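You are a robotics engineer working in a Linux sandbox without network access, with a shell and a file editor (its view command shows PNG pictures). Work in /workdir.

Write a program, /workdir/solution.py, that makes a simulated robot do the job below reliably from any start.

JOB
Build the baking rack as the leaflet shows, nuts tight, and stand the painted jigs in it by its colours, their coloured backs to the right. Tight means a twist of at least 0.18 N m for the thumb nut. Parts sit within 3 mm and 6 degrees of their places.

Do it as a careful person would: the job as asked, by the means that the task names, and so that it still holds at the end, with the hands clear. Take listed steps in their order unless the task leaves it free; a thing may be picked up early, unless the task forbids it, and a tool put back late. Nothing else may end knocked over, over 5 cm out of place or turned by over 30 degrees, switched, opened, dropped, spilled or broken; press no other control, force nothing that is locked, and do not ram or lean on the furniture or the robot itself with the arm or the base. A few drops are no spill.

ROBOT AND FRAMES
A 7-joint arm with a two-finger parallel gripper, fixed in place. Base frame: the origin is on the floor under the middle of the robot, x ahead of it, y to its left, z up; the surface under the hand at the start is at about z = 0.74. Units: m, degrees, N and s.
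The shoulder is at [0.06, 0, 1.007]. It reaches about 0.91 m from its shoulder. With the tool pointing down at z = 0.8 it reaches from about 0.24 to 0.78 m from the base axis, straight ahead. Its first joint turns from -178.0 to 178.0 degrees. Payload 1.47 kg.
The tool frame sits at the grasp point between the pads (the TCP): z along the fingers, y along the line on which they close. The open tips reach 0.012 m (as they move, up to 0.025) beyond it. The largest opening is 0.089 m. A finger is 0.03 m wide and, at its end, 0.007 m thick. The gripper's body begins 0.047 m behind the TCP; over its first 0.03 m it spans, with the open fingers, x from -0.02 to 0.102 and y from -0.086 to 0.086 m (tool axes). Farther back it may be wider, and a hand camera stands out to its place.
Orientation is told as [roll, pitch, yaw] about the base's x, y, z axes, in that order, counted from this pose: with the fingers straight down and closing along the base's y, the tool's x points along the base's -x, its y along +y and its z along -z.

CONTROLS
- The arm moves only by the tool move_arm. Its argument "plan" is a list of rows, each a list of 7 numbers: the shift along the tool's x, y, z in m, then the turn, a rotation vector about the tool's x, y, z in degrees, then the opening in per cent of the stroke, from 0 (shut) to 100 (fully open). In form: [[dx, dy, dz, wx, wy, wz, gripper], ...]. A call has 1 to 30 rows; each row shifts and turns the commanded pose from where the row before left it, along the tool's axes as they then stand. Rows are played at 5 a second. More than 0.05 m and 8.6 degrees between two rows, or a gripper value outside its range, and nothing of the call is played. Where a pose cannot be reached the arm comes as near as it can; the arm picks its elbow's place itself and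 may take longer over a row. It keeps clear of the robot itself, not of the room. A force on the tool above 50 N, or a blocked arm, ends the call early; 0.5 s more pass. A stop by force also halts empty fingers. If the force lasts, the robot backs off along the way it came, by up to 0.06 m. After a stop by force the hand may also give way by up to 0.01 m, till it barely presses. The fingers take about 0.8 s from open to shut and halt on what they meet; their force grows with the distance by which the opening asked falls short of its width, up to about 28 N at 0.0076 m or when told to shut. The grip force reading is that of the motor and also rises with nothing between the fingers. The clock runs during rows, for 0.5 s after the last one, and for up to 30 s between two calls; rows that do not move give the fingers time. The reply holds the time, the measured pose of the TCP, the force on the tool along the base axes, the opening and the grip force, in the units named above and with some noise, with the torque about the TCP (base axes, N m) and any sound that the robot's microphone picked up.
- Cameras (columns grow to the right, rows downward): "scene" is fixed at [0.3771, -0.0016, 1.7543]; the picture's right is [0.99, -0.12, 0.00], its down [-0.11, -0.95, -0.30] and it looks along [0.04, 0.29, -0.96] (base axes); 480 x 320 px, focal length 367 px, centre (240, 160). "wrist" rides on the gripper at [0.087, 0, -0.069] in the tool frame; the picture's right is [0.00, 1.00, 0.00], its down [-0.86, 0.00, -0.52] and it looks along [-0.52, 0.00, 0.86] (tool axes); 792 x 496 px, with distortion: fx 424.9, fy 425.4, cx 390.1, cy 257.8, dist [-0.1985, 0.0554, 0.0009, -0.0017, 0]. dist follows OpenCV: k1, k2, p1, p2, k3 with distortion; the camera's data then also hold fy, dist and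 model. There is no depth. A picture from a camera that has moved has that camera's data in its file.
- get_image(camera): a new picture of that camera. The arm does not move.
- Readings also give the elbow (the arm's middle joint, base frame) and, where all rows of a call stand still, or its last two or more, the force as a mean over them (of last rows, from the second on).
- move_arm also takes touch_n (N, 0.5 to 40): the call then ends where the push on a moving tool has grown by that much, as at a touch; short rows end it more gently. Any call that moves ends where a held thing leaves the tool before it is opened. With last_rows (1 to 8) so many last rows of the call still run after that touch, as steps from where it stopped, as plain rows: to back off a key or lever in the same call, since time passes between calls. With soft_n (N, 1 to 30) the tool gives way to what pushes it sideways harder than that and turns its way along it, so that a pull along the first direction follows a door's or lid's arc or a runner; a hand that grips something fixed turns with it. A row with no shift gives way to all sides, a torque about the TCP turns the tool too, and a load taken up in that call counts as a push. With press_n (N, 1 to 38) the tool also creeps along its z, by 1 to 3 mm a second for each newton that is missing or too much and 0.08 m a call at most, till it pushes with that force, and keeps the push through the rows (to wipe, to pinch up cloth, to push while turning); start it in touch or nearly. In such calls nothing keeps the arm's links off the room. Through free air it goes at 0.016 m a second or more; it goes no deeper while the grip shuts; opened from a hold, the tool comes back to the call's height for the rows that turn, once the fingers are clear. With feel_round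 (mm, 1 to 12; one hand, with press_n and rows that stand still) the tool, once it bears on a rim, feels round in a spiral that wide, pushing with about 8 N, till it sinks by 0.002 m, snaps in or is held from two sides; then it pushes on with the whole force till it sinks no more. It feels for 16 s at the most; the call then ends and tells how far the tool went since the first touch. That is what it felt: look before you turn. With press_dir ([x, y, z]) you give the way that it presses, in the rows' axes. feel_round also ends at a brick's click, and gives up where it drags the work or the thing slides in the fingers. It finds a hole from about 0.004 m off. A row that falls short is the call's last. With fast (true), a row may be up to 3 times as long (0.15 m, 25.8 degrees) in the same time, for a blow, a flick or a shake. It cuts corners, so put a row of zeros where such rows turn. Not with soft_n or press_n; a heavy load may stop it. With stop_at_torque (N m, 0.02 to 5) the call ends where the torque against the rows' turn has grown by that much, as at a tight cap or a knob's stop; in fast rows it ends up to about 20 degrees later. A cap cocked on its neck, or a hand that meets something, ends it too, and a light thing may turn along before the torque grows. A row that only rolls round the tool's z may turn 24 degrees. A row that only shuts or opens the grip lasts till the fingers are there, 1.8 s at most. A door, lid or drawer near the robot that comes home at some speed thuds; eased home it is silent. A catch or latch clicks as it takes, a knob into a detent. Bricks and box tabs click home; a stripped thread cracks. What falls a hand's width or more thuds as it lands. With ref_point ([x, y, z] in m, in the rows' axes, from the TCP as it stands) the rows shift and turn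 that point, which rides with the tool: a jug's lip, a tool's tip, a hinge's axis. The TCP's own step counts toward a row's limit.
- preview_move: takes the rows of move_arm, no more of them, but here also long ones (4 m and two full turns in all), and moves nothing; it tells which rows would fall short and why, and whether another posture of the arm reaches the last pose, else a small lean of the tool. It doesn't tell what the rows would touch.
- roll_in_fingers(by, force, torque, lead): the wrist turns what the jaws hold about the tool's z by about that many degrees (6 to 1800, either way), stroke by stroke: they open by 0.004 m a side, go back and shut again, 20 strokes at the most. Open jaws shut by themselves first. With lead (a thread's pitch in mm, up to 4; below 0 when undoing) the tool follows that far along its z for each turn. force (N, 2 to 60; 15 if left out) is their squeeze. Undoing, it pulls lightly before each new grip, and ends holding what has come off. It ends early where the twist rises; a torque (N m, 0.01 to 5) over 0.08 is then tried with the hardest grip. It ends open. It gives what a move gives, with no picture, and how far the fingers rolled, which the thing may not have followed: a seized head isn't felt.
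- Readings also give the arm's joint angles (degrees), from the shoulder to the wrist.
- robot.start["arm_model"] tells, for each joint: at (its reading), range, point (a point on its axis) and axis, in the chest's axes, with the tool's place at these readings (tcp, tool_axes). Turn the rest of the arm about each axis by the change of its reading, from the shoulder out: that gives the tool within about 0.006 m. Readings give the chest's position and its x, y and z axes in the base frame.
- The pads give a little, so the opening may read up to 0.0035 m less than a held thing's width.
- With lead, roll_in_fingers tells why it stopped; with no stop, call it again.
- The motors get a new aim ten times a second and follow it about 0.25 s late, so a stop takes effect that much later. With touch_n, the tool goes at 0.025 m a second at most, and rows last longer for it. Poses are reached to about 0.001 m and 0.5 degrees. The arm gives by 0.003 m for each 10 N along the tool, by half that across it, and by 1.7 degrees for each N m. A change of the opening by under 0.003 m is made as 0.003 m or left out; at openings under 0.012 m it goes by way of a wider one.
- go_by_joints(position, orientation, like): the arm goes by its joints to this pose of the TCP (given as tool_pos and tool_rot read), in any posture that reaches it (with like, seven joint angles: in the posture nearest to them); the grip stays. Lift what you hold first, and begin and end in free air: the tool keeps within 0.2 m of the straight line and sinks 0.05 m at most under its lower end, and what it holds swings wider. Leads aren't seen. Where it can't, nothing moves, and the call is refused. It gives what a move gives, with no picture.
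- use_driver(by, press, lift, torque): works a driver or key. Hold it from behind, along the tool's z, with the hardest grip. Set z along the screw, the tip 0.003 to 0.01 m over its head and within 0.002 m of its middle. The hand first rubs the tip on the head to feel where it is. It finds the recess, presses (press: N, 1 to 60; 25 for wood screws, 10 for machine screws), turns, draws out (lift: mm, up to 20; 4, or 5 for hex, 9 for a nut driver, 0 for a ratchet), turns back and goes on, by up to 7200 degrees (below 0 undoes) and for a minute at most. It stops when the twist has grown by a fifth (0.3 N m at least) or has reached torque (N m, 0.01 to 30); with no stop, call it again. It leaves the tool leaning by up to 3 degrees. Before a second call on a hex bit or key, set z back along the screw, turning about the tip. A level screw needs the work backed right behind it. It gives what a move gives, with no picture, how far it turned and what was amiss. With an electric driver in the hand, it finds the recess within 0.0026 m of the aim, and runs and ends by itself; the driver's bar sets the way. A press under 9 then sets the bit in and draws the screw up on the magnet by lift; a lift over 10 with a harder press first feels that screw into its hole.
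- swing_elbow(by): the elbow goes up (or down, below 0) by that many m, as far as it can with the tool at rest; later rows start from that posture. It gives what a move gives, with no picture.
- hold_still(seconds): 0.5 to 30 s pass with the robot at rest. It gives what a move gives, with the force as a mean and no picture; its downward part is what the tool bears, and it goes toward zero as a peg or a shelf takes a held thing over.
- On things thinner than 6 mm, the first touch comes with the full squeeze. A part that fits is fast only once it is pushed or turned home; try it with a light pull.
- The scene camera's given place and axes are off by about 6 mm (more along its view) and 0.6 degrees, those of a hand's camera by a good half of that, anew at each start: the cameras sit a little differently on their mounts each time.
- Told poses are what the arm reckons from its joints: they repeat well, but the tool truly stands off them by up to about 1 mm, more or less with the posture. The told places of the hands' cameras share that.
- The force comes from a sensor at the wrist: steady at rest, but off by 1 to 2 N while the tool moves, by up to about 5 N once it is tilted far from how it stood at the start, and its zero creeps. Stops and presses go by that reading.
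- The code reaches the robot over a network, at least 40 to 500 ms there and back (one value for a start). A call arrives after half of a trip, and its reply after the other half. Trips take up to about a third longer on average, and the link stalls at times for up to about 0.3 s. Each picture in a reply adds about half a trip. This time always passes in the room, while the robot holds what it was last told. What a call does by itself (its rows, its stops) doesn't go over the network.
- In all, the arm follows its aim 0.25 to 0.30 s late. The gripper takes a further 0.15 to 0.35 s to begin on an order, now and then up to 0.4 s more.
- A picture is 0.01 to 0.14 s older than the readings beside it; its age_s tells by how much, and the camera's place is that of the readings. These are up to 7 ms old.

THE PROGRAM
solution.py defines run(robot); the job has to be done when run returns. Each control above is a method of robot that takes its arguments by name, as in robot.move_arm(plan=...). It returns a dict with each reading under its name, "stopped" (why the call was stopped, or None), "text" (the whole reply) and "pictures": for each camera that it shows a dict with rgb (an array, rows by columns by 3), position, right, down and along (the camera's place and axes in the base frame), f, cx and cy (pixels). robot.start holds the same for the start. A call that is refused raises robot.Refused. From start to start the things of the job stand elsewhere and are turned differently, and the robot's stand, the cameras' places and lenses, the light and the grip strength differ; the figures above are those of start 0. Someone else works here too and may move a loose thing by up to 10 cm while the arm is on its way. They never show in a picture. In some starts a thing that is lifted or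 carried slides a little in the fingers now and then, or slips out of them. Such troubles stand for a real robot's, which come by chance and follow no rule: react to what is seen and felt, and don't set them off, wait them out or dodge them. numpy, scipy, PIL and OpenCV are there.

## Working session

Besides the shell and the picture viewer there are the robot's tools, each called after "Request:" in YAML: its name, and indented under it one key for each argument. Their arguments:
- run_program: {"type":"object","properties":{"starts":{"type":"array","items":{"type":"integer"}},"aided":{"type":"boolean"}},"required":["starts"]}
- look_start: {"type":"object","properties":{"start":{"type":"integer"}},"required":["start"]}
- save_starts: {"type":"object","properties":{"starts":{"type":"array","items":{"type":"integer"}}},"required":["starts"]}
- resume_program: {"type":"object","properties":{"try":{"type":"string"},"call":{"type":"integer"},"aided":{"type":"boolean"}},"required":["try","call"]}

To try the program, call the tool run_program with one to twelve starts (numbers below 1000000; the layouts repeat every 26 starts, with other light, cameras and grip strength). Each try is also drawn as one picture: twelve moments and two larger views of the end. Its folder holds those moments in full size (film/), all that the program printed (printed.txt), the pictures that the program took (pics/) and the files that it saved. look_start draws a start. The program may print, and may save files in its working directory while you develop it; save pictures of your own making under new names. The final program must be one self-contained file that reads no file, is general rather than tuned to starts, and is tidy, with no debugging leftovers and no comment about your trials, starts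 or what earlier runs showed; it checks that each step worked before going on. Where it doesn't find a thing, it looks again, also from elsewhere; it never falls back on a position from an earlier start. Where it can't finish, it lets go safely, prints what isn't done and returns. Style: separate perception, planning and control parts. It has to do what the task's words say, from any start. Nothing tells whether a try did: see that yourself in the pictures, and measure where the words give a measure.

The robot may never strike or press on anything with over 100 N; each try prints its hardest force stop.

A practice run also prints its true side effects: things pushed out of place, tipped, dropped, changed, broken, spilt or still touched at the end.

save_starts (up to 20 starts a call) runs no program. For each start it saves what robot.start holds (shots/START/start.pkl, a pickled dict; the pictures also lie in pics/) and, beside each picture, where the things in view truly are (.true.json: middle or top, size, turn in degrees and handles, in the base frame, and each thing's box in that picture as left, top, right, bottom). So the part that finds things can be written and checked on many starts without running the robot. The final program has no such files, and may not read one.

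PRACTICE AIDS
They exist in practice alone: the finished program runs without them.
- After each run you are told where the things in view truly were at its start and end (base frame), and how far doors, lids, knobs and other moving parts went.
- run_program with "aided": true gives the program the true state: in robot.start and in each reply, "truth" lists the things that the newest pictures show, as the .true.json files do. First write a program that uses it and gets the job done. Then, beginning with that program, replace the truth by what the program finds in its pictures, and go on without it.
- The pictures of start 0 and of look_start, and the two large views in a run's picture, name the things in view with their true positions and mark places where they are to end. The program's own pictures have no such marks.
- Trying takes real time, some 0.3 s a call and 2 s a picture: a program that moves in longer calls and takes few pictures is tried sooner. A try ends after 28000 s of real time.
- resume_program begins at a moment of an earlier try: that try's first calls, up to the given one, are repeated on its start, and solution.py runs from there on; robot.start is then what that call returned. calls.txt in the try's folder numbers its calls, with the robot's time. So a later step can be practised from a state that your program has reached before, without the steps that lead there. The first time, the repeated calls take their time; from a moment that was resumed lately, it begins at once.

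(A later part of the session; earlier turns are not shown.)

```bash
cd /workdir; cat exp7.py; wc -l src/*; cat src/80_job*
```

```text
def tbars(): return [(np.round(u['centre'],3).tolist(),u['yaw'],u['tilt']) for u in _TR[0] if 'slotted' in u['name']]
def topple(job,bar,rng):
    w=job.worker;arm=w.arm;sc=w.scene
    pl=job.strategy.planner(bar);pl.grasps=[g for g in pl.grasps if g.family[2]==4];g,st=pl.square_pick(6);w.grip(Slide(bar,g,st,None,0));t0=arm.tool;best=[]
    for s in rng.permutation([1,-1]):
        e=bar.pose@pose(p=s*.009*Y)
        way=[shifted(e@pose(rot(X,-s*a))@inverse(e)@t0,.001*Z*min(1,a/10)) for a in(10,20,30,42)]
        h=hand_between(.018,.04);best.append((min(0,pl.terrain.gaps(np.array(way),h.rest,pl.terrain.coarse).min())-(not pl.reach.follows(st,way[-1],h)),way))
    arm.move(*max(best,key=lambda b:b[0])[1],touch_n=15);arm.set_opening(.032);arm.move(arm.aim@pose(p=-.03*Z),step=.005);w.rise();w.look_at(bar.centre,3,.25);tr('TOPPLED',tbars())
def attempt(job,f,*a):
    try: f(*a);return True
    except Stale as s: job.worker.rise();job.worker.look_at(s.spot,2,.22)
    except Trouble as e: tr('trouble',e);job.worker.recover()
def stand_up(job):
    for k in range(5):
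        if job.scene.missing() and len(job.scene.all(*BARS))<2: job.search()
        m=job.strategy.stand_bar_up();tr('PLAN',desc(m))
        if not m: break
        attempt(job,job.worker.carry_out,m);tr('BARS',tbars(),[(t.name,mmv(t.centre),round(float(t.quality),2)) for t in job.scene.all(*BARS)])
def do(job):
    w=job.worker;sc=w.scene;_CAP[0]=500;w.first_survey();job.strategy=st=Strategy(w.arm.kinematics,sc,job.steps);rng=np.random.default_rng(int(w.robot.start['tool_pos'][0]*1e4)+1000)
    a,b=sorted(sc.all(BAR),key=lambda t:distance(t.centre,sc.stand.centre))[::rng.choice([1,-1])]
    plate=0 if rng.random()<.3 else 1
    goals=[Goal(sc.stand.pose@flat_pose(0,0,.008,y)) for y in(0,180)]
    for k in range(3):
        m=st.planner(a).transfer(goals,True,20);tr('PLAN',desc(m))
        if not m or attempt(job,w.carry_out,m): break
    for k in range(4):
        ups=[t for t in sc.all(BAR) if t.pose[2,3]<sc.table+.003] if k!=plate else [t for t in sc.all(BAR) if t.pose[2,3]>sc.table+.003]
        if ups: attempt(job,topple,job,ups[0],rng);stand_up(job)
    raise TimeoutError
Job.do=do
    24 src/00_head.py
    95 src/10_geometry.py
   345 src/20_shapes.py
    75 src/30_labeller.py
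   240 src/35_views.py
   245 src/40_search.py
   302 src/45_scene.py
   310 src/50_reach.py
   444 src/55_grasps.py
   311 src/57_moves.py
    81 src/60_arm.py
   127 src/65_looking.py
   307 src/70_worker.py
   102 src/80_job.py
  3008 total
# ======================================================================================
# The job
# ======================================================================================

class Job:
    MOVES_PER_PLACE = 8
    TIME_LIMIT = 9000         # in seconds

    def __init__(self, robot):
        self.worker = Worker(robot)
        self.scene, self.steps = self.worker.scene, leaflet_steps()
        self.strategy, self.searches = None, 0

    def do(self):
        self.worker.first_survey()
        self.strategy = Strategy(self.worker.arm.kinematics, self.scene, self.steps)
        for _ in range(3):
            for step in self.steps:
                if not self.complete(step) and step[0].shape is not JIG:
                    return
            if self.check_rack():
                return

    def complete(self, step):
        """Works on one step of the leaflet. Tells whether it is done."""
        patience = 6 + self.MOVES_PER_PLACE * len(self.take_stock(step))
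        while (places := self.take_stock(step)) and patience > 0 and self.worker.arm.reading["t"] < self.TIME_LIMIT:
            try:
                patience -= 1 if self.work_toward(places) else 5
            except Stale as stale:
                patience -= 0.5
                self.safely(self.worker.rise)
                self.safely(self.worker.look_at, stale.spot, 2, 0.22)
            except Trouble as trouble:
                patience -= 1
                print(trouble)
                self.safely(self.worker.recover)
        return not places

    def safely(self, action, *arguments):
        try:
            action(*arguments)
        except Trouble as trouble:
            print(f"while sorting that out: {trouble}")
            self.worker.recover()

    def work_toward(self, places):
        """Makes the next move and tells whether there was one. If not, it looks at the parts anew."""
        parts = self.strategy.parts_for(places) + self.scene.all(FALLEN_BAR)
        if self.scene.missing() > self.scene.lost or all(len(part.failed_picks) > 2 for part in parts):
            self.search()
        move = self.strategy.next_move(places)
        if move:
            self.worker.carry_out(move)
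            return True
        print("no move was found for: " + ", ".join(place.name for place in places))
        for part in parts:
            self.worker.look_at(part.centre, 3, 0.17)
        self.search()
        return False

    def search(self):
        """Looks the whole work area over for missing parts, from other points each time."""
        self.searches += 1
        self.scene.update(self.worker.sweep(0.03 * np.sin(2.4 * self.searches), 1))
        self.scene.lost = self.scene.missing()

    def take_stock(self, step):
        """Counts the parts that were seen to sit at places of this step as built in; gives the open places."""
        for place in step:
            for part in filter(place.takes, self.scene.things):
                if (not place.part and part.views and misfit(part, place, self.scene.stand) < 1
                        and (part.shape is not NUT or part.tight)):
                    place.part, part.built_in = part, True
                    part.pose = seated(part, place, self.scene.stand)
        return [place for place in step if not place.part]

    def check_rack(self):
        """Looks the finished rack over. Tells whether all jigs still stand in their places."""
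        rows = [step for step in self.steps if step[0].shape is JIG]
        for place in itertools.chain(*rows):
            if place.part:
                place.part.built_in, place.part = False, None
        self.worker.look_at(self.scene.stand.centre + 0.07 * Z, 4, 0.2)
        return not any([self.take_stock(row) for row in rows])

    def leave(self):
        """Lets go, takes the hand clear and tells what is not done."""
        if self.worker.held:
            self.safely(self.worker.recover)
        self.worker.rise()
        undone = [place.name for step in self.steps for place in step if not place.part]
        print("Not done: " + ", ".join(undone) if undone else "The rack is built and all jigs stand in it.")


def run(robot):
    job = Job(robot)
    try:
        job.do()
    except Trouble as trouble:
        print(f"Giving up: {trouble}")
    job.leave()
```

```bash
cd /workdir; cat lab2.py; cat train.py; cat NET; ls -la data | head -80; cat dev.py
```

```text
"""lab2.py RUN... : training labels from job runs -> data/jRUN_n.npz"""
import os,sys;os.environ['OPENBLAS_NUM_THREADS']='1'
import numpy as np,cv2,pickle,json
cv2.setNumThreads(1)
import rv,sol as S,eng,fitrest as FR
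from labels import ANY,PEGBOX
import types;TP=types.ModuleType('tp');TP.__dict__.update(S.__dict__);exec(open('tpose.py').read(),TP.__dict__)
KEY={'stand':'stand','bar':'bar','holder':'holder','peg board':'board','short spacer':'short','long spacer':'long','nut':'nut','jig':'jig'}
A=pickle.load(open('fit2.pkl','rb'));pic0=rv.START['pictures']['wrist']
def mid(t): return S.apply(t.pose,(0,0,{S.BAR:.014,S.STAND:.039}.get(t.shape,0)))
def tname(t): return {S.BAR:'slotted bar',S.STAND:'baking stand',S.NUT:'thumb nut'}.get(t.shape,t.name.replace('jig','bait fish jig'))
def one(R,n,out,ths,truth):
    v=R.view(n);P=v.pose;rgb=R.rgb(n);w=R.log[n]['width']
    c=eng.Cam(dict(pic0,rgb=rgb,position=P[:3,3],right=P[:3,0],down=P[:3,1],along=P[:3,2]))
    F=FR.tableframe(out);g=FR.ground(c,F);lab=np.full((496,792),eng.TABLE,'u1');u,vv=g[...,0],g[...,1]
    lab[(u<-.324)|(vv<-.25)|(u>.38)|(vv>.125)&(u>-.23)|(vv>.27)]=ANY;lab[(u<-.345)|(vv<-.27)&(u<.5)]=eng.REST
    if R.layout==5: lab[:]=ANY
    dep=np.full((496,792),9,'f4');ids=np.full((496,792),255,'u1');ign=[]
    for k,T,sc in out:
        if k=='leaflet': eng.render(c,FR.M[k],T,lab,dep)
        if k=='board2':
            if sc>.15: eng.render(c,FR.M[k],T,lab,dep);eng.render(c,PEGBOX,T,lab,dep)
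            else: eng.render(c,eng.Mesh().box(90,150,0,55,ANY,ANY),T,lab,dep)
        if k=='board': eng.render(c,FR.M[k],T,lab,dep)
    good=[]
    for t in ths:
        if t.shape.name not in KEY or t.shape is S.PEG_BOARD: continue
        small=t.shape in S.SMALL_PARTS
        if small and not v.project(S.apply(t.pose,t.shape.marks[::9]))[1].any(): good.append(t);continue
        first=any(S.distance(T[:3,3],t.pose[:3,3])<.0015 and s>.45 and (t.shape is not S.JIG or S.turn_between(T,t.pose)<20) for k,T,s in out)
        B=S.Blocks([o for o in ths if o is not t])
        pri=S.trust(.0006,2.5 if t.shape is S.JIG else 1 if small else .2) if not t.built_in else S.trust(.0007,4 if t.shape is S.JIG else 1.5 if small else .3)
        us=[x for x in truth if x['name']==tname(t)];x=min(us,key=lambda x:S.distance(x['centre'],mid(t)),default=None)
        d=S.distance(x['centre'],mid(t)) if x else None;sure=False
        if t.shape is S.JIG and x and d<.012:
            if t.held: P,c_=TP.held_pose(x,v.tool,R.log[n]['hold'] if R.new else S.on_facet(R.log[n]['hold'],1 if R.log[n]['hold'][1,2]<0 else -1) if S.by_the_edges(R.log[n]['hold']) else R.log[n]['hold'])
            else: P,c_=TP.tpose(x,t.pose,S.trust(.01,3))
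            if c_<12 and (t.held or first or x['tilt']<12 or t.quality>.5 and x['centre'][2]<.7465): t.pose=P;sure=True;d=0;pri=S.trust(.0004,1.2)
        T,e=S.fit([v],t.shape,t.pose,pri,(5,4,3),B)
        agree=d is not None and d<.0022 and (not(t.held or t.built_in) or abs(min(x['tilt'],180-x['tilt'])-min(a:=S.angle_between(t.pose[:3,2],S.Z),180-a))<4)
        ok=sure or first and (d is None or d<.003 or d>.02) or agree and (t.built_in or t.held and t.shape is not S.JIG or not small or abs(t.pose[2,2])>.985 and e.quality>.3) or t.built_in and (d is None or d>.02) or e.quality>.55 or t.held and t.shape is S.NUT and e.quality>.2
        if not ok:
            ign.append((t.pose[:3,3],.047 if t.shape is S.JIG else .03 if small else 1));continue
        good.append(t);eng.render(c,FR.M[KEY[t.shape.name]],T if e.quality>.35 else t.pose,lab,dep,ids,1 if t.held else 0,FR.COL.get(t.colour,eng.BLUE))
    for x in truth:
        if not any(tname(t)==x['name'] and S.distance(mid(t),x['centre'])<.004 for t in good) and max(x['size'])<.3 and any(k in x['name'] for k in('jig','spacer','thumb','slotted','stand')): ign.append((np.array(x['centre']),max(x['size'])/2+.008))
    ray=S.unit(eng.rays(c))
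    for p,r in ign: lab[np.linalg.norm(np.cross(ray,(p-c.p)@c.R),axis=2)<r]=255
    fm=v.labels[0]==21;k,lb=cv2.connectedComponents(fm.astype('u1'));fm=np.isin(lb,[j for j in set(lb[-1]) if j]);fm[:270]=0
    held=(ids==1);l2=np.zeros_like(lab);eng.render(c,eng.fingers((14.3,.8,0,14.7,0,7.8),w),v.tool,l2,dep);pads=l2==21
    fm=(fm&~(held&~pads))|(cv2.erode(pads.astype('u1'),np.ones((5,5)))>0)
    lab[fm]=21;return rgb,lab,(lab==255).mean()
def go(r,most=140):
    R=rv.Run(r);R.new=int(r.split('_')[0])>18;R.layout=int(R.d.split('start')[1])%26;out=A[R.layout or 100];N=min(len(R.log),len(R.files))
    n0=next(n for n in range(N) if 'after' not in R.log[n] or R.log[n]['t']>R.log[0]['t'] and R.log[n]['caller']!='views_of');keep=[]
    for n in range(N):
        e=R.log[n]
        if not any(S.distance(e['tool'][:3,3],R.log[m]['tool'][:3,3])<.02 and S.turn_between(e['tool'],R.log[m]['tool'])<10 and n-m<40 for m in keep): keep.append(n)
    if len(keep)>most: keep=sorted(np.random.default_rng(0).choice(keep,most,False))
    k=0
    for n in keep:
        ths=R.things(n0,'before') if n<n0 else R.things(n)
        if sum(t.shape in S.PART_COUNTS for t in ths)<20: continue
        rgb,lab,f=one(R,n,out,ths,R.log[n]['truth'] or [])
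        if f<.5: np.savez_compressed(f'data/j{r}_{n}.npz',rgb=rgb,lab=lab);k+=1
    print(r,N,len(keep),k,flush=True)
if __name__=='__main__':
    import multiprocessing as mp;mp.Pool(2).map(go,sys.argv[1:],1)
import os,sys
os.environ['OPENBLAS_NUM_THREADS']='1';os.environ['OMP_NUM_THREADS']='1'
import numpy as np,cv2,glob,pickle,time
cv2.setNumThreads(1)
from scipy.linalg.blas import sgemm
W_=(8,16,32,48,64);NC=22;HEAD=16;f4=np.float32
def prep(rgb):
    a=np.log(rgb.astype(f4)+16);l=a.mean(-1);return np.stack([(l-4.6)*1.5,(a[...,0]-a[...,2])*2-.5,(2*a[...,1]-a[...,0]-a[...,2])*3],-1)
def shapes():
    S={'c0':(27,W_[0])}
    for k in range(1,5): S[f'd{k}']=(4*W_[k-1],W_[k]);S[f'c{k}']=(9*W_[k],W_[k])
    for k in(3,2,1): S[f'u{k}']=(W_[k+1],W_[k]);S[f'e{k}']=(9*W_[k],W_[k])
    S['u0']=(W_[1],4*HEAD);S['s0']=(W_[0],HEAD);S['o']=(HEAD,NC);return S
def init():
    r=np.random.default_rng(0);P={}
    for k,(a,b) in shapes().items(): P[k]=(r.normal(size=(a,b))*np.sqrt((.4 if k[0] in'ce' and k!='c0' else 1.2)/a)).astype(f4);P[k+'b']=np.zeros(b,f4)
    return P
def rows3(x):
    B,H,W,C=x.shape;p=np.zeros((H+2,B,W+2,C),f4);p[1:-1,:,1:-1]=x.transpose(1,0,2,3)
    return np.ascontiguousarray(np.lib.stride_tricks.as_strided(p,(H+2,B,W,3*C),p.strides)).reshape(-1,3*C)
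def conv(x,w):
    B,H,W,C=x.shape;r=rows3(x);n=B*H*W;s=B*W;w=w.reshape(3,3*C,-1);o=r[:n]@w[0]
    for k in(1,2): sgemm(1.,w[k].T,r[k*s:k*s+n].T,1.,o.T,overwrite_c=1)
    return o.reshape(H,B,W,-1).transpose(1,0,2,3),r
def convb(g,w,r,need=True):
    B,H,W,D=g.shape;n=B*H*W;s=B*W;gt=np.ascontiguousarray(g.transpose(1,0,2,3)).reshape(n,D);gw=np.vstack([r[k*s:k*s+n].T@gt for k in range(3)])
    if not need: return None,gw
    return conv(g,np.ascontiguousarray(w.reshape(3,3,-1,D)[::-1,::-1].transpose(0,1,3,2)).reshape(9*D,-1))[0],gw
def s2d(x): B,H,W,C=x.shape;return x.reshape(B,H//2,2,W//2,2*C).transpose(0,1,3,2,4).reshape(B,H//2,W//2,4*C)
def d2s(x): B,H,W,C=x.shape;return x.reshape(B,H,W,2,C//2).transpose(0,1,3,2,4).reshape(B,2*H,2*W,C//4)
def mm(x,w): return (x.reshape(-1,x.shape[-1])@w).reshape(*x.shape[:-1],-1)
def up(x): return x.repeat(2,1).repeat(2,2)
def down(g): g=g[:,::2]+g[:,1::2];return g[:,:,::2]+g[:,:,1::2]
def relu(x): return np.maximum(x,0,out=x)
def fl(x): return x.reshape(-1,x.shape[-1])
def csum(g): g=fl(g);return np.ones(len(g),f4)@g
def forward(P,x,sel=None):
    K={};y,K['rc0']=conv(x,P['c0']);a=[relu(np.ascontiguousarray(y)+P['c0b'])]
    def res(h,n):
        y,K['r'+n]=conv(h,P[n]);K['h'+n]=h;o=h+y;o+=P[n+'b'];K['o'+n]=relu(o);return o
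    for k in range(1,5):
        K[f's{k}']=s2d(a[-1]);a.append(res(relu(mm(K[f's{k}'],P[f'd{k}'])+P[f'd{k}b']),f'c{k}'))
    b=a[4]
    for k in(3,2,1):
        K[f'b{k}']=b;b=res(relu(up(mm(b,P[f'u{k}'])+P[f'u{k}b'])+a[k]),f'e{k}')
    K['b0']=b;h=fl(d2s(mm(b,P['u0'])+P['u0b']));a0=fl(a[0])
    if sel is not None: h=h[sel];a0=a0[sel]
    h=relu(h+a0@P['s0']);K.update(a=a,h=h,a0=a0);return h@P['o']+P['ob'],K
def backward(P,K,g,sel):
    G={};a=K['a'];G['o']=K['h'].T@g;G['ob']=csum(g);g=(g@P['o'].T)*(K['h']>0);G['s0']=K['a0'].T@g;G['s0b']=0*P['s0b']
    full=np.zeros((a[0].size//W_[0],HEAD),f4);full[sel]=g;g0=g@P['s0'].T;g=s2d(full.reshape(*a[0].shape[:3],HEAD))
    G['u0']=fl(K['b0']).T@fl(g);G['u0b']=csum(g);g=mm(g,P['u0'].T);skip={}
    def res(g,n):
        g=g*(K['o'+n]>0);gx,G[n]=convb(g,P[n],K['r'+n]);G[n+'b']=csum(g);g+=gx;g*=K['h'+n]>0;return g
    for k in(1,2,3):
        skip[k]=g=res(g,f'e{k}');g=down(g);G[f'u{k}']=fl(K[f'b{k}']).T@fl(g);G[f'u{k}b']=csum(g);g=mm(g,P[f'u{k}'].T)
    for k in(4,3,2,1):
        g=res(g+skip[k] if k<4 else g,f'c{k}');G[f'd{k}']=fl(K[f's{k}']).T@fl(g);G[f'd{k}b']=csum(g);g=np.ascontiguousarray(d2s(mm(g,P[f'd{k}'].T)))
    fl(g)[sel]+=g0;g*=a[0]>0;G['c0']=convb(g,P['c0'],K['rc0'],False)[1];G['c0b']=csum(g);return G
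def predict(P,rgb):
    x=prep(np.pad(rgb,((0,0),(4,4),(0,0)),'edge'))[None];z=forward(P,x)[0].reshape(496,800,NC)[:,4:-4];z=np.exp(z-z.max(2,keepdims=True));return z/z.sum(2,keepdims=True)
SETS=np.zeros((256,NC),f4);SETS[np.arange(NC),np.arange(NC)]=1;SETS[22,:4]=1
CW=np.ones(256,f4);CW[[8,9,10,11,12,13,14,15,17,18,19,20]]=3;CW[16]=5;CW[255]=0
FOCUS={0:.3,1:.5,2:.5,3:.5,4:1,5:.7,6:1.3,7:.3,8:1,9:1.3,10:1.5,11:.5,12:1.5,13:.6,14:1.5,16:1,17:.5,18:1,19:.4,20:.4,21:.7,22:.9}
class Data:
    def __init__(s,files):
        s.f=files;s.r=np.random.default_rng();s.pool=[s.load() for _ in range(45)]
    def read(s):
        if s.r.random()<.003: s.f=glob.glob('data/*.npz')
        job=s.r.random()<.6;fs=[f for f in s.f if ('/j' in f)==job]
        try: d=np.load(fs[s.r.integers(len(fs))]);return d['rgb'],d['lab']
        except Exception: return s.read()
    def load(s):
        rgb,lab=s.read();sub=lab[::3,::3];n=np.bincount(sub.ravel(),minlength=256)
        w=np.zeros(256)
        for k,v in FOCUS.items(): w[k]=v/(n[k]+40)
        p=np.cumsum(w[sub].ravel());i=np.searchsorted(p,s.r.random(200)*p[-1]);return rgb,lab,np.c_[i%sub.shape[1],i//sub.shape[1]]*3
    def crop(s,S):
        r=s.r;rgb,lab,pts=s.pool[r.integers(len(s.pool))];c=pts[r.integers(200)]+r.uniform(-.35,.35,2)*S
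        if r.random()<.3:
            A=np.diag([r.choice([-1,1]),1.]) if r.random()<.6 else np.array([[0,r.choice([-1,1])],[r.choice([-1,1]),0.]]);c=np.floor(c)+.5
        else:
            a=r.uniform(0,6.283);sc=np.exp(r.uniform(-.5,.45));A=sc*np.array([[np.cos(a),-np.sin(a)],[np.sin(a),np.cos(a)]])@np.diag([r.choice([-1,1])*np.exp(r.normal()*.06),1])
        Mx=np.c_[A,c-A@[(S-1)/2,(S-1)/2]];x=cv2.warpAffine(rgb,Mx,(S,S),flags=cv2.INTER_CUBIC|16,borderMode=cv2.BORDER_REPLICATE).astype(f4);y=cv2.warpAffine(lab,Mx,(S,S),flags=cv2.INTER_NEAREST|16,borderValue=255)
        if r.random()<.35: x=cv2.GaussianBlur(x,(0,0),r.uniform(.4,1.2))
        m=x.mean(2,keepdims=True);x=np.maximum(m+(x-m)*f4(r.uniform(.87,1.15)),0)
        x=((x/128)**f4(np.exp(r.normal()*.09)))*(128*np.exp(r.normal()*.2+r.normal(size=3)*[.04,.02,.05])).astype(f4)
        if r.random()<.5: x+=r.standard_normal((S,S,3 if r.random()<.5 else 1),f4)*f4(r.uniform(0,4))
        edge=cv2.morphologyEx(y,cv2.MORPH_GRADIENT,np.ones((5,5)))>0
        return prep(x.clip(0,255)),y,CW[y]*np.where(edge,f4(3),f4(1))
    def batch(s,B,S):
        if s.r.random()<.25: s.pool[s.r.integers(len(s.pool))]=s.load()
        return [np.array(v) for v in zip(*[s.crop(S) for _ in range(B)])]
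def widen(O):
    P=init();S=shapes();Wo=(8,O['d1'].shape[1],O['d2'].shape[1],O['d3'].shape[1],O['d4'].shape[1])
    if Wo==W_: return O
    for k,(a,b) in S.items():
        t=9 if k[0] in 'ce' and k!='c0' else 4 if k[0]=='d' else 1
        n=P[k].reshape(t,a//t,b);o=O[k].reshape(t,-1,O[k].shape[1]);n[:,:,:o.shape[2]]=0;n[:,:o.shape[1],:o.shape[2]]=o;n[:,:,o.shape[2]:]*=.6;P[k+'b'][:len(O[k+'b'])]=O[k+'b']
    return P
if __name__=='__main__':
    import mmap
    out,steps,lr0=sys.argv[1],float(sys.argv[2]),float(sys.argv[3]);P=widen(pickle.load(open(sys.argv[4],'rb')))
    N=sum(v.size for v in P.values());print(N);buf=np.frombuffer(mmap.mmap(-1,4*N+4),f4);at=1
    for k in P: v=buf[at:at+P[k].size].reshape(P[k].shape);v[:]=P[k];P[k]=v;at+=v.size
    main=os.fork()>0
    D=Data(sorted(glob.glob('data/*.npz')));m={k:0*v for k,v in P.items()};v2={k:0*v for k,v in P.items()};it=0;acc=[];last=time.time();E={k:v.copy() for k,v in P.items()}
    while (f:=buf[0]/steps)<1:
        x,y,w=D.batch(3,128);y=y.ravel();w=w.ravel();pr=np.minimum(1,w*.1);sel=np.where(D.r.random(len(w),f4)<pr)[0];ws=(w[sel]/pr[sel]);ws/=ws.sum()
        z,K=forward(P,x,sel);p=np.exp(z-z.max(1,keepdims=True));p/=p.sum(1,keepdims=True);q=p*SETS[y[sel]]+f4(1e-12)*SETS[y[sel]];sq=q.sum(1,keepdims=True)
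        G=backward(P,K,(p-q/sq)*ws[:,None],sel);it+=1;buf[0]+=1;acc.append(-(np.log(sq[:,0])*ws).sum())
        gn=np.sqrt(sum((g*g).sum() for g in G.values()));cl=min(1,1.5/gn);lr=lr0*min(1,it/200)*(min(1,(1-f)/.6)*.99+.01)
        if not np.isfinite(gn): continue
        for k in P:
            g=G[k]*cl;m[k]+=.1*(g-m[k]);v2[k]+=.01*(g*g-v2[k]);P[k]-=(lr*(m[k]/(np.sqrt(v2[k]/(1-.99**it))+1e-7)+.02*P[k])).astype(f4)
            if main and it%4==0: E[k]+=f4(.008)*(P[k]-E[k])
        if main and time.time()-last>300: last=time.time();print(int(buf[0]),round(float(f),2),np.mean(acc).round(4),round(float(gn),2),flush=True);acc=[];pickle.dump(E,open(out,'wb'));pickle.dump({k:v.copy() for k,v in P.items()},open('raw.pkl','wb'))
    if main: pickle.dump(E,open(out,'wb'));print('done',buf[0],np.mean(acc))
netA.pkltotal 3296024
drwxr-xr-x  2 agent agent  126976 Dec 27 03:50 .
drwxr-xr-x 13 agent agent    4096 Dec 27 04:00 ..
-rw-r--r--  1 agent agent 1571826 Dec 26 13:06 100_0.npz
-rw-r--r--  1 agent agent 1571826 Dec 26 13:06 100_1.npz
-rw-r--r--  1 agent agent 1571826 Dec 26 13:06 100_10.npz
-rw-r--r--  1 agent agent 1571826 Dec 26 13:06 100_11.npz
-rw-r--r--  1 agent agent 1571826 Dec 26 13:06 100_12.npz
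-rw-r--r--  1 agent agent 1571826 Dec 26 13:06 100_13.npz
-rw-r--r--  1 agent agent 1571826 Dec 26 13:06 100_14.npz
-rw-r--r--  1 agent agent 1571826 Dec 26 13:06 100_15.npz
-rw-r--r--  1 agent agent 1571826 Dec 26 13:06 100_16.npz
-rw-r--r--  1 agent agent 1571826 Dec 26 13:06 100_17.npz
-rw-r--r--  1 agent agent 1571826 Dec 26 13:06 100_18.npz
-rw-r--r--  1 agent agent 1571826 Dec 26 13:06 100_19.npz
-rw-r--r--  1 agent agent 1571826 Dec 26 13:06 100_2.npz
-rw-r--r--  1 agent agent 1571826 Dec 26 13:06 100_3.npz
-rw-r--r--  1 agent agent 1571826 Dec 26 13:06 100_4.npz
-rw-r--r--  1 agent agent 1571826 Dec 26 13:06 100_5.npz
-rw-r--r--  1 agent agent 1571826 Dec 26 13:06 100_6.npz
-rw-r--r--  1 agent agent 1571826 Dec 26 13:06 100_7.npz
-rw-r--r--  1 agent agent 1571826 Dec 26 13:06 100_8.npz
-rw-r--r--  1 agent agent 1571826 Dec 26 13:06 100_9.npz
-rw-r--r--  1 agent agent 1571826 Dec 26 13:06 10_0.npz
-rw-r--r--  1 agent agent 1571826 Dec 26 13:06 10_1.npz
-rw-r--r--  1 agent agent 1571826 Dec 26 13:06 10_10.npz
-rw-r--r--  1 agent agent 1571826 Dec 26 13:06 10_11.npz
-rw-r--r--  1 agent agent 1571826 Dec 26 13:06 10_12.npz
-rw-r--r--  1 agent agent 1571826 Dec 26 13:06 10_13.npz
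-rw-r--r--  1 agent agent 1571826 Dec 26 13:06 10_14.npz
-rw-r--r--  1 agent agent 1571826 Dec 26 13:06 10_15.npz
-rw-r--r--  1 agent agent 1571826 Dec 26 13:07 10_16.npz
-rw-r--r--  1 agent agent 1571826 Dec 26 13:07 10_17.npz
-rw-r--r--  1 agent agent 1571826 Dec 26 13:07 10_18.npz
-rw-r--r--  1 agent agent 1571826 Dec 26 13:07 10_19.npz
-rw-r--r--  1 agent agent 1571826 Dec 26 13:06 10_2.npz
-rw-r--r--  1 agent agent 1571826 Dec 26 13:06 10_3.npz
-rw-r--r--  1 agent agent 1571826 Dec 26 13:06 10_4.npz
-rw-r--r--  1 agent agent 1571826 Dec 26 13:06 10_5.npz
-rw-r--r--  1 agent agent 1571826 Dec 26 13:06 10_6.npz
-rw-r--r--  1 agent agent 1571826 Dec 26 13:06 10_7.npz
-rw-r--r--  1 agent agent 1571826 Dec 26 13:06 10_8.npz
-rw-r--r--  1 agent agent 1571826 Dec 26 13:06 10_9.npz
-rw-r--r--  1 agent agent 1571826 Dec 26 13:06 11_0.npz
-rw-r--r--  1 agent agent 1571826 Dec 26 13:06 11_1.npz
-rw-r--r--  1 agent agent 1571826 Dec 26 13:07 11_10.npz
-rw-r--r--  1 agent agent 1571826 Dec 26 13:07 11_11.npz
-rw-r--r--  1 agent agent 1571826 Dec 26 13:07 11_12.npz
-rw-r--r--  1 agent agent 1571826 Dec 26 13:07 11_13.npz
-rw-r--r--  1 agent agent 1571826 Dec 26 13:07 11_14.npz
-rw-r--r--  1 agent agent 1571826 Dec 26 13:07 11_15.npz
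-rw-r--r--  1 agent agent 1571826 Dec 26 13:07 11_16.npz
-rw-r--r--  1 agent agent 1571826 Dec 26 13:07 11_17.npz
-rw-r--r--  1 agent agent 1571826 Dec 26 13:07 11_18.npz
-rw-r--r--  1 agent agent 1571826 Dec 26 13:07 11_19.npz
-rw-r--r--  1 agent agent 1571826 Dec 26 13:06 11_2.npz
-rw-r--r--  1 agent agent 1571826 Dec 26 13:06 11_3.npz
-rw-r--r--  1 agent agent 1571826 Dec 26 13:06 11_4.npz
-rw-r--r--  1 agent agent 1571826 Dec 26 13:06 11_5.npz
-rw-r--r--  1 agent agent 1571826 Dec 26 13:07 11_6.npz
-rw-r--r--  1 agent agent 1571826 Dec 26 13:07 11_7.npz
-rw-r--r--  1 agent agent 1571826 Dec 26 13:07 11_8.npz
-rw-r--r--  1 agent agent 1571826 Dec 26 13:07 11_9.npz
-rw-r--r--  1 agent agent 1571826 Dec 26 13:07 12_0.npz
-rw-r--r--  1 agent agent 1571826 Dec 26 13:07 12_1.npz
-rw-r--r--  1 agent agent 1571826 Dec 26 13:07 12_10.npz
-rw-r--r--  1 agent agent 1571826 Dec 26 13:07 12_11.npz
-rw-r--r--  1 agent agent 1571826 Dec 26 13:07 12_12.npz
-rw-r--r--  1 agent agent 1571826 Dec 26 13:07 12_13.npz
-rw-r--r--  1 agent agent 1571826 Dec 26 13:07 12_14.npz
-rw-r--r--  1 agent agent 1571826 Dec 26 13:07 12_15.npz
-rw-r--r--  1 agent agent 1571826 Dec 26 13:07 12_16.npz
-rw-r--r--  1 agent agent 1571826 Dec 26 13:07 12_17.npz
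-rw-r--r--  1 agent agent 1571826 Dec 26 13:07 12_18.npz
-rw-r--r--  1 agent agent 1571826 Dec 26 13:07 12_19.npz
-rw-r--r--  1 agent agent 1571826 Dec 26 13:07 12_2.npz
-rw-r--r--  1 agent agent 1571826 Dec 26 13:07 12_3.npz
-rw-r--r--  1 agent agent 1571826 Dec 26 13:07 12_4.npz
-rw-r--r--  1 agent agent 1571826 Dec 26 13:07 12_5.npz
-rw-r--r--  1 agent agent 1571826 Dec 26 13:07 12_6.npz
import os,pickle,time,traceback,sys,json
cv2.setNumThreads(1)
_C=open('moves.txt','w',buffering=1);_J=open('joints.txt','w',buffering=1);_T=open('trace.txt','w',buffering=1);_LOG=[];_W=[None];_c0=time.process_time()
def tr(*a):
    w=_W[0];print('%4.0f %3.0f'%(w.arm.reading['t'] if w else 0,time.process_time()-_c0),*a,file=_T)
def mmv(v): return (np.asarray(v)*1e3).round(1).tolist()
def tilt(T): return round(np.degrees(np.arccos(-T[2,2]*.9999)))
def desc(p):
    if p is None: return 'None'
    n=f'{p.part.name}@{mmv(apply(inverse(_W[0].scene.stand.pose),p.part.centre))} up{p.part.pose[2,2]:.2f} q{p.part.quality:.2f} '
    if isinstance(p,Slide): return n+f"{'pull' if p.grasp else 'drag'}{distance(p.end[:3,3],p.pick.tool[:3,3])*1e3:.0f}/{p.cost:.1f}"
    if isinstance(p,Tightening): return n+'tighten'
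    if isinstance(p,Roll): return n+'roll/%.1f'%p.cost
    return n+f"{'F' if p.goal.final else p.goal.base.shape.name[0].upper() if p.goal.base else 'T'}{tilt(p.pick.tool)}>{tilt(p.place.tool)}/{p.cost:.1f} {p.grasp.family[:2]} pad{PAD_POINTS[p.grasp.family[2]].tolist()} open{(p.pick.opening-p.grasp.width)*1e3:.0f}"
def wrap(cls,name,after):
    f=getattr(cls,name)
    def g(self,*a,**k):
        try: r=f(self,*a,**k)
        except (Trouble,Stale) as e:
            if not getattr(e,'seen',0): e.seen=1;tr('  !!',name,type(e).__name__,e)
            raise
        after(self,r,*a,**k);return r
    setattr(cls,name,g)
def snap(w): return [(t.name,t.pose.copy(),t.built_in,t is w.held,t.quality,id(t)) for t in w.scene.things]
def _pic(w,v):
    v.n=len(_LOG);_LOG.append(dict(t=w.arm.reading['t'],told=v.told,tool=v.tool,width=w.arm.width,corr=w.camera.correction,before=snap(w),hold=w.hold if w.held else None,truth=_TR[0],caller=sys._getframe(2).f_code.co_name,table=w.scene.table,posture=w.arm.posture))
wrap(Scout,'picture',_pic)
_up=Scene.update
def _update(sc,views,held=None):
    old={t:t.centre.copy() for t in sc.things};r=_up(sc,views,held);w=_W[0]
    msg=[f'-{t.name}' for t in old if t not in sc.things]+[f'+{t.name}{mmv(apply(inverse(sc.stand.pose),t.centre))}q{t.quality:.2f}' for t in sc.things if t not in old]+[f'~{t.name}{mmv(t.centre-old[t])}q{t.quality:.2f}' for t in sc.things if t in old and distance(t.centre,old[t])>1.2e-3]
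    tr('    see',[v.n for v in views][::max(1,len(views)-1)],'stand q%.2f'%sc.stand.quality,*msg)
    for v in views: _LOG[v.n]['after']=snap(w)
    if len(views)>1: pickle.dump(_LOG,open('log.pkl','wb'))
    return r
Scene.update=_update
_fh=find_hold
def find_hold(view,shape,hold):
    h,q=_fh(view,shape,hold);A,B=inverse(hold),inverse(h);c=JIG_HEAD if shape is JIG else np.zeros(3)
    tr('    hold',view.n,mmv(apply(B,c)-apply(A,c)),np.degrees(rotvec(B[:3,:3]@A[:3,:3].T)).round(1).tolist(),'q%.2f'%q)
    return h,q
wrap(Strategy,'next_move',lambda s,r,pl:tr('PLAN',len(pl),pl[0].name.split(' (')[0],'::',desc(r)))
wrap(Worker,'lower',lambda s,r,*a,**k:r and tr('    lower short',round(r*1e3,1),s.arm.force.round(1).tolist(),sys._getframe(2).f_code.co_name))
wrap(Worker,'grip',lambda s,r,m:tr('  grip w%.1f f%.0f'%(s.arm.width*1e3,s.arm.reading['grasp_force'])))
wrap(Worker,'seat',lambda s,r,g,t:tr('  seat',r,mmv(s.arm.tool[:3,3]-t[:3,3]),s.arm.force.round(1).tolist()))
wrap(Worker,'transfer',lambda s,r,m:m.goal.final and tr('  result',mmv(apply(inverse(s.scene.stand.pose),m.part.centre)),'q%.2f'%m.part.quality,'misfit %.2f'%min(misfit(m.part,p,s.scene.stand) for st in leaflet_steps() for p in st if p.shape is m.part.shape)))
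for n in('approach','travel','recover','drag','pull','deliver'): wrap(Worker,n,lambda *a,**k:0)
_call=Arm.call
def _c(a,control,**k):
    z=a.tool[2,3];q0=a.posture
    if a.reading['t']>_CAP[0]: raise TimeoutError
    try: _call(a,control,**k)
    except Trouble as e:
        if control=='go_by_joints': print('NO',q0.round().tolist(),np.round(k['like']).tolist(),str(e)[25:60],file=_J)
        raise
    print('%.1f'%a.reading['t'],control,len(k.get('plan',())),{x:y for x,y in k.items() if x in('touch_n','press_n','feel_round','soft_n')},mmv(np.sum(k['plan'],0)[:3]) if 'plan' in k else '',mmv(a.tool[:3,3]),a.force.round(1).tolist(),'w%.1f'%(a.width*1e3),(a.stopped or '')[:60],'|',a.reading['text'].split('t:')[0][:150].replace('\n',' ') if not a.stopped else '',file=_C)
    if control=='go_by_joints': print('OK',q0.round().tolist(),np.round(k['like']).tolist(),a.posture.round().tolist(),file=_J)
    if control=='roll_in_fingers': tr('    roll',a.reading.get('fingers rolled'),'dz%.1f'%((a.tool[2,3]-z)*1e3),a.stopped)
    elif 'feel_round' in k: tr('    feel dz%.1f'%((a.tool[2,3]-z)*1e3),a.stopped)
    elif a.stopped and 'touch_n' not in k: tr('    stop',control,a.stopped)
Arm.call=_c
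wrap(Job,'search',lambda s,r:tr('SEARCH lost',s.scene.lost))
wrap(Scout,'first_survey',lambda s,r:tr('SURVEY',mmv(s.camera.correction[:3,3]),np.degrees(rotvec(s.camera.correction[:3,:3])).round(2),'table %.1f'%(s.scene.table*1e3),'missing',s.scene.missing(),[(t.name,round(float(t.quality),2)) for t in s.scene.things if t.shape not in SMALL_PARTS]))
_TR=[None];_CAP=[3500];_print=print
def print(*a,**k):
    if 'file' in k: return _print(*a,**k)
    tr('PRINT',*a)
def run(robot):
    _gi=robot.get_image
    def gi(**k):
        r=_gi(**k);_TR[0]=r.get('truth');return r
    robot.get_image=gi
    job=Job(robot);_W[0]=job.worker
    try:
        try: job.do()
        except Trouble as e: print('Giving up',e)
        job.leave()
    except TimeoutError: _print('TIME')
    except Exception: tr(traceback.format_exc());_print(traceback.format_exc()[-300:])
    pickle.dump(_LOG,open('log.pkl','wb'));tr('END');_print('cpu %.0f pics %d undone %d'%(time.process_time()-_c0,len(_LOG),sum(not p.part for st in job.steps for p in st)))
```

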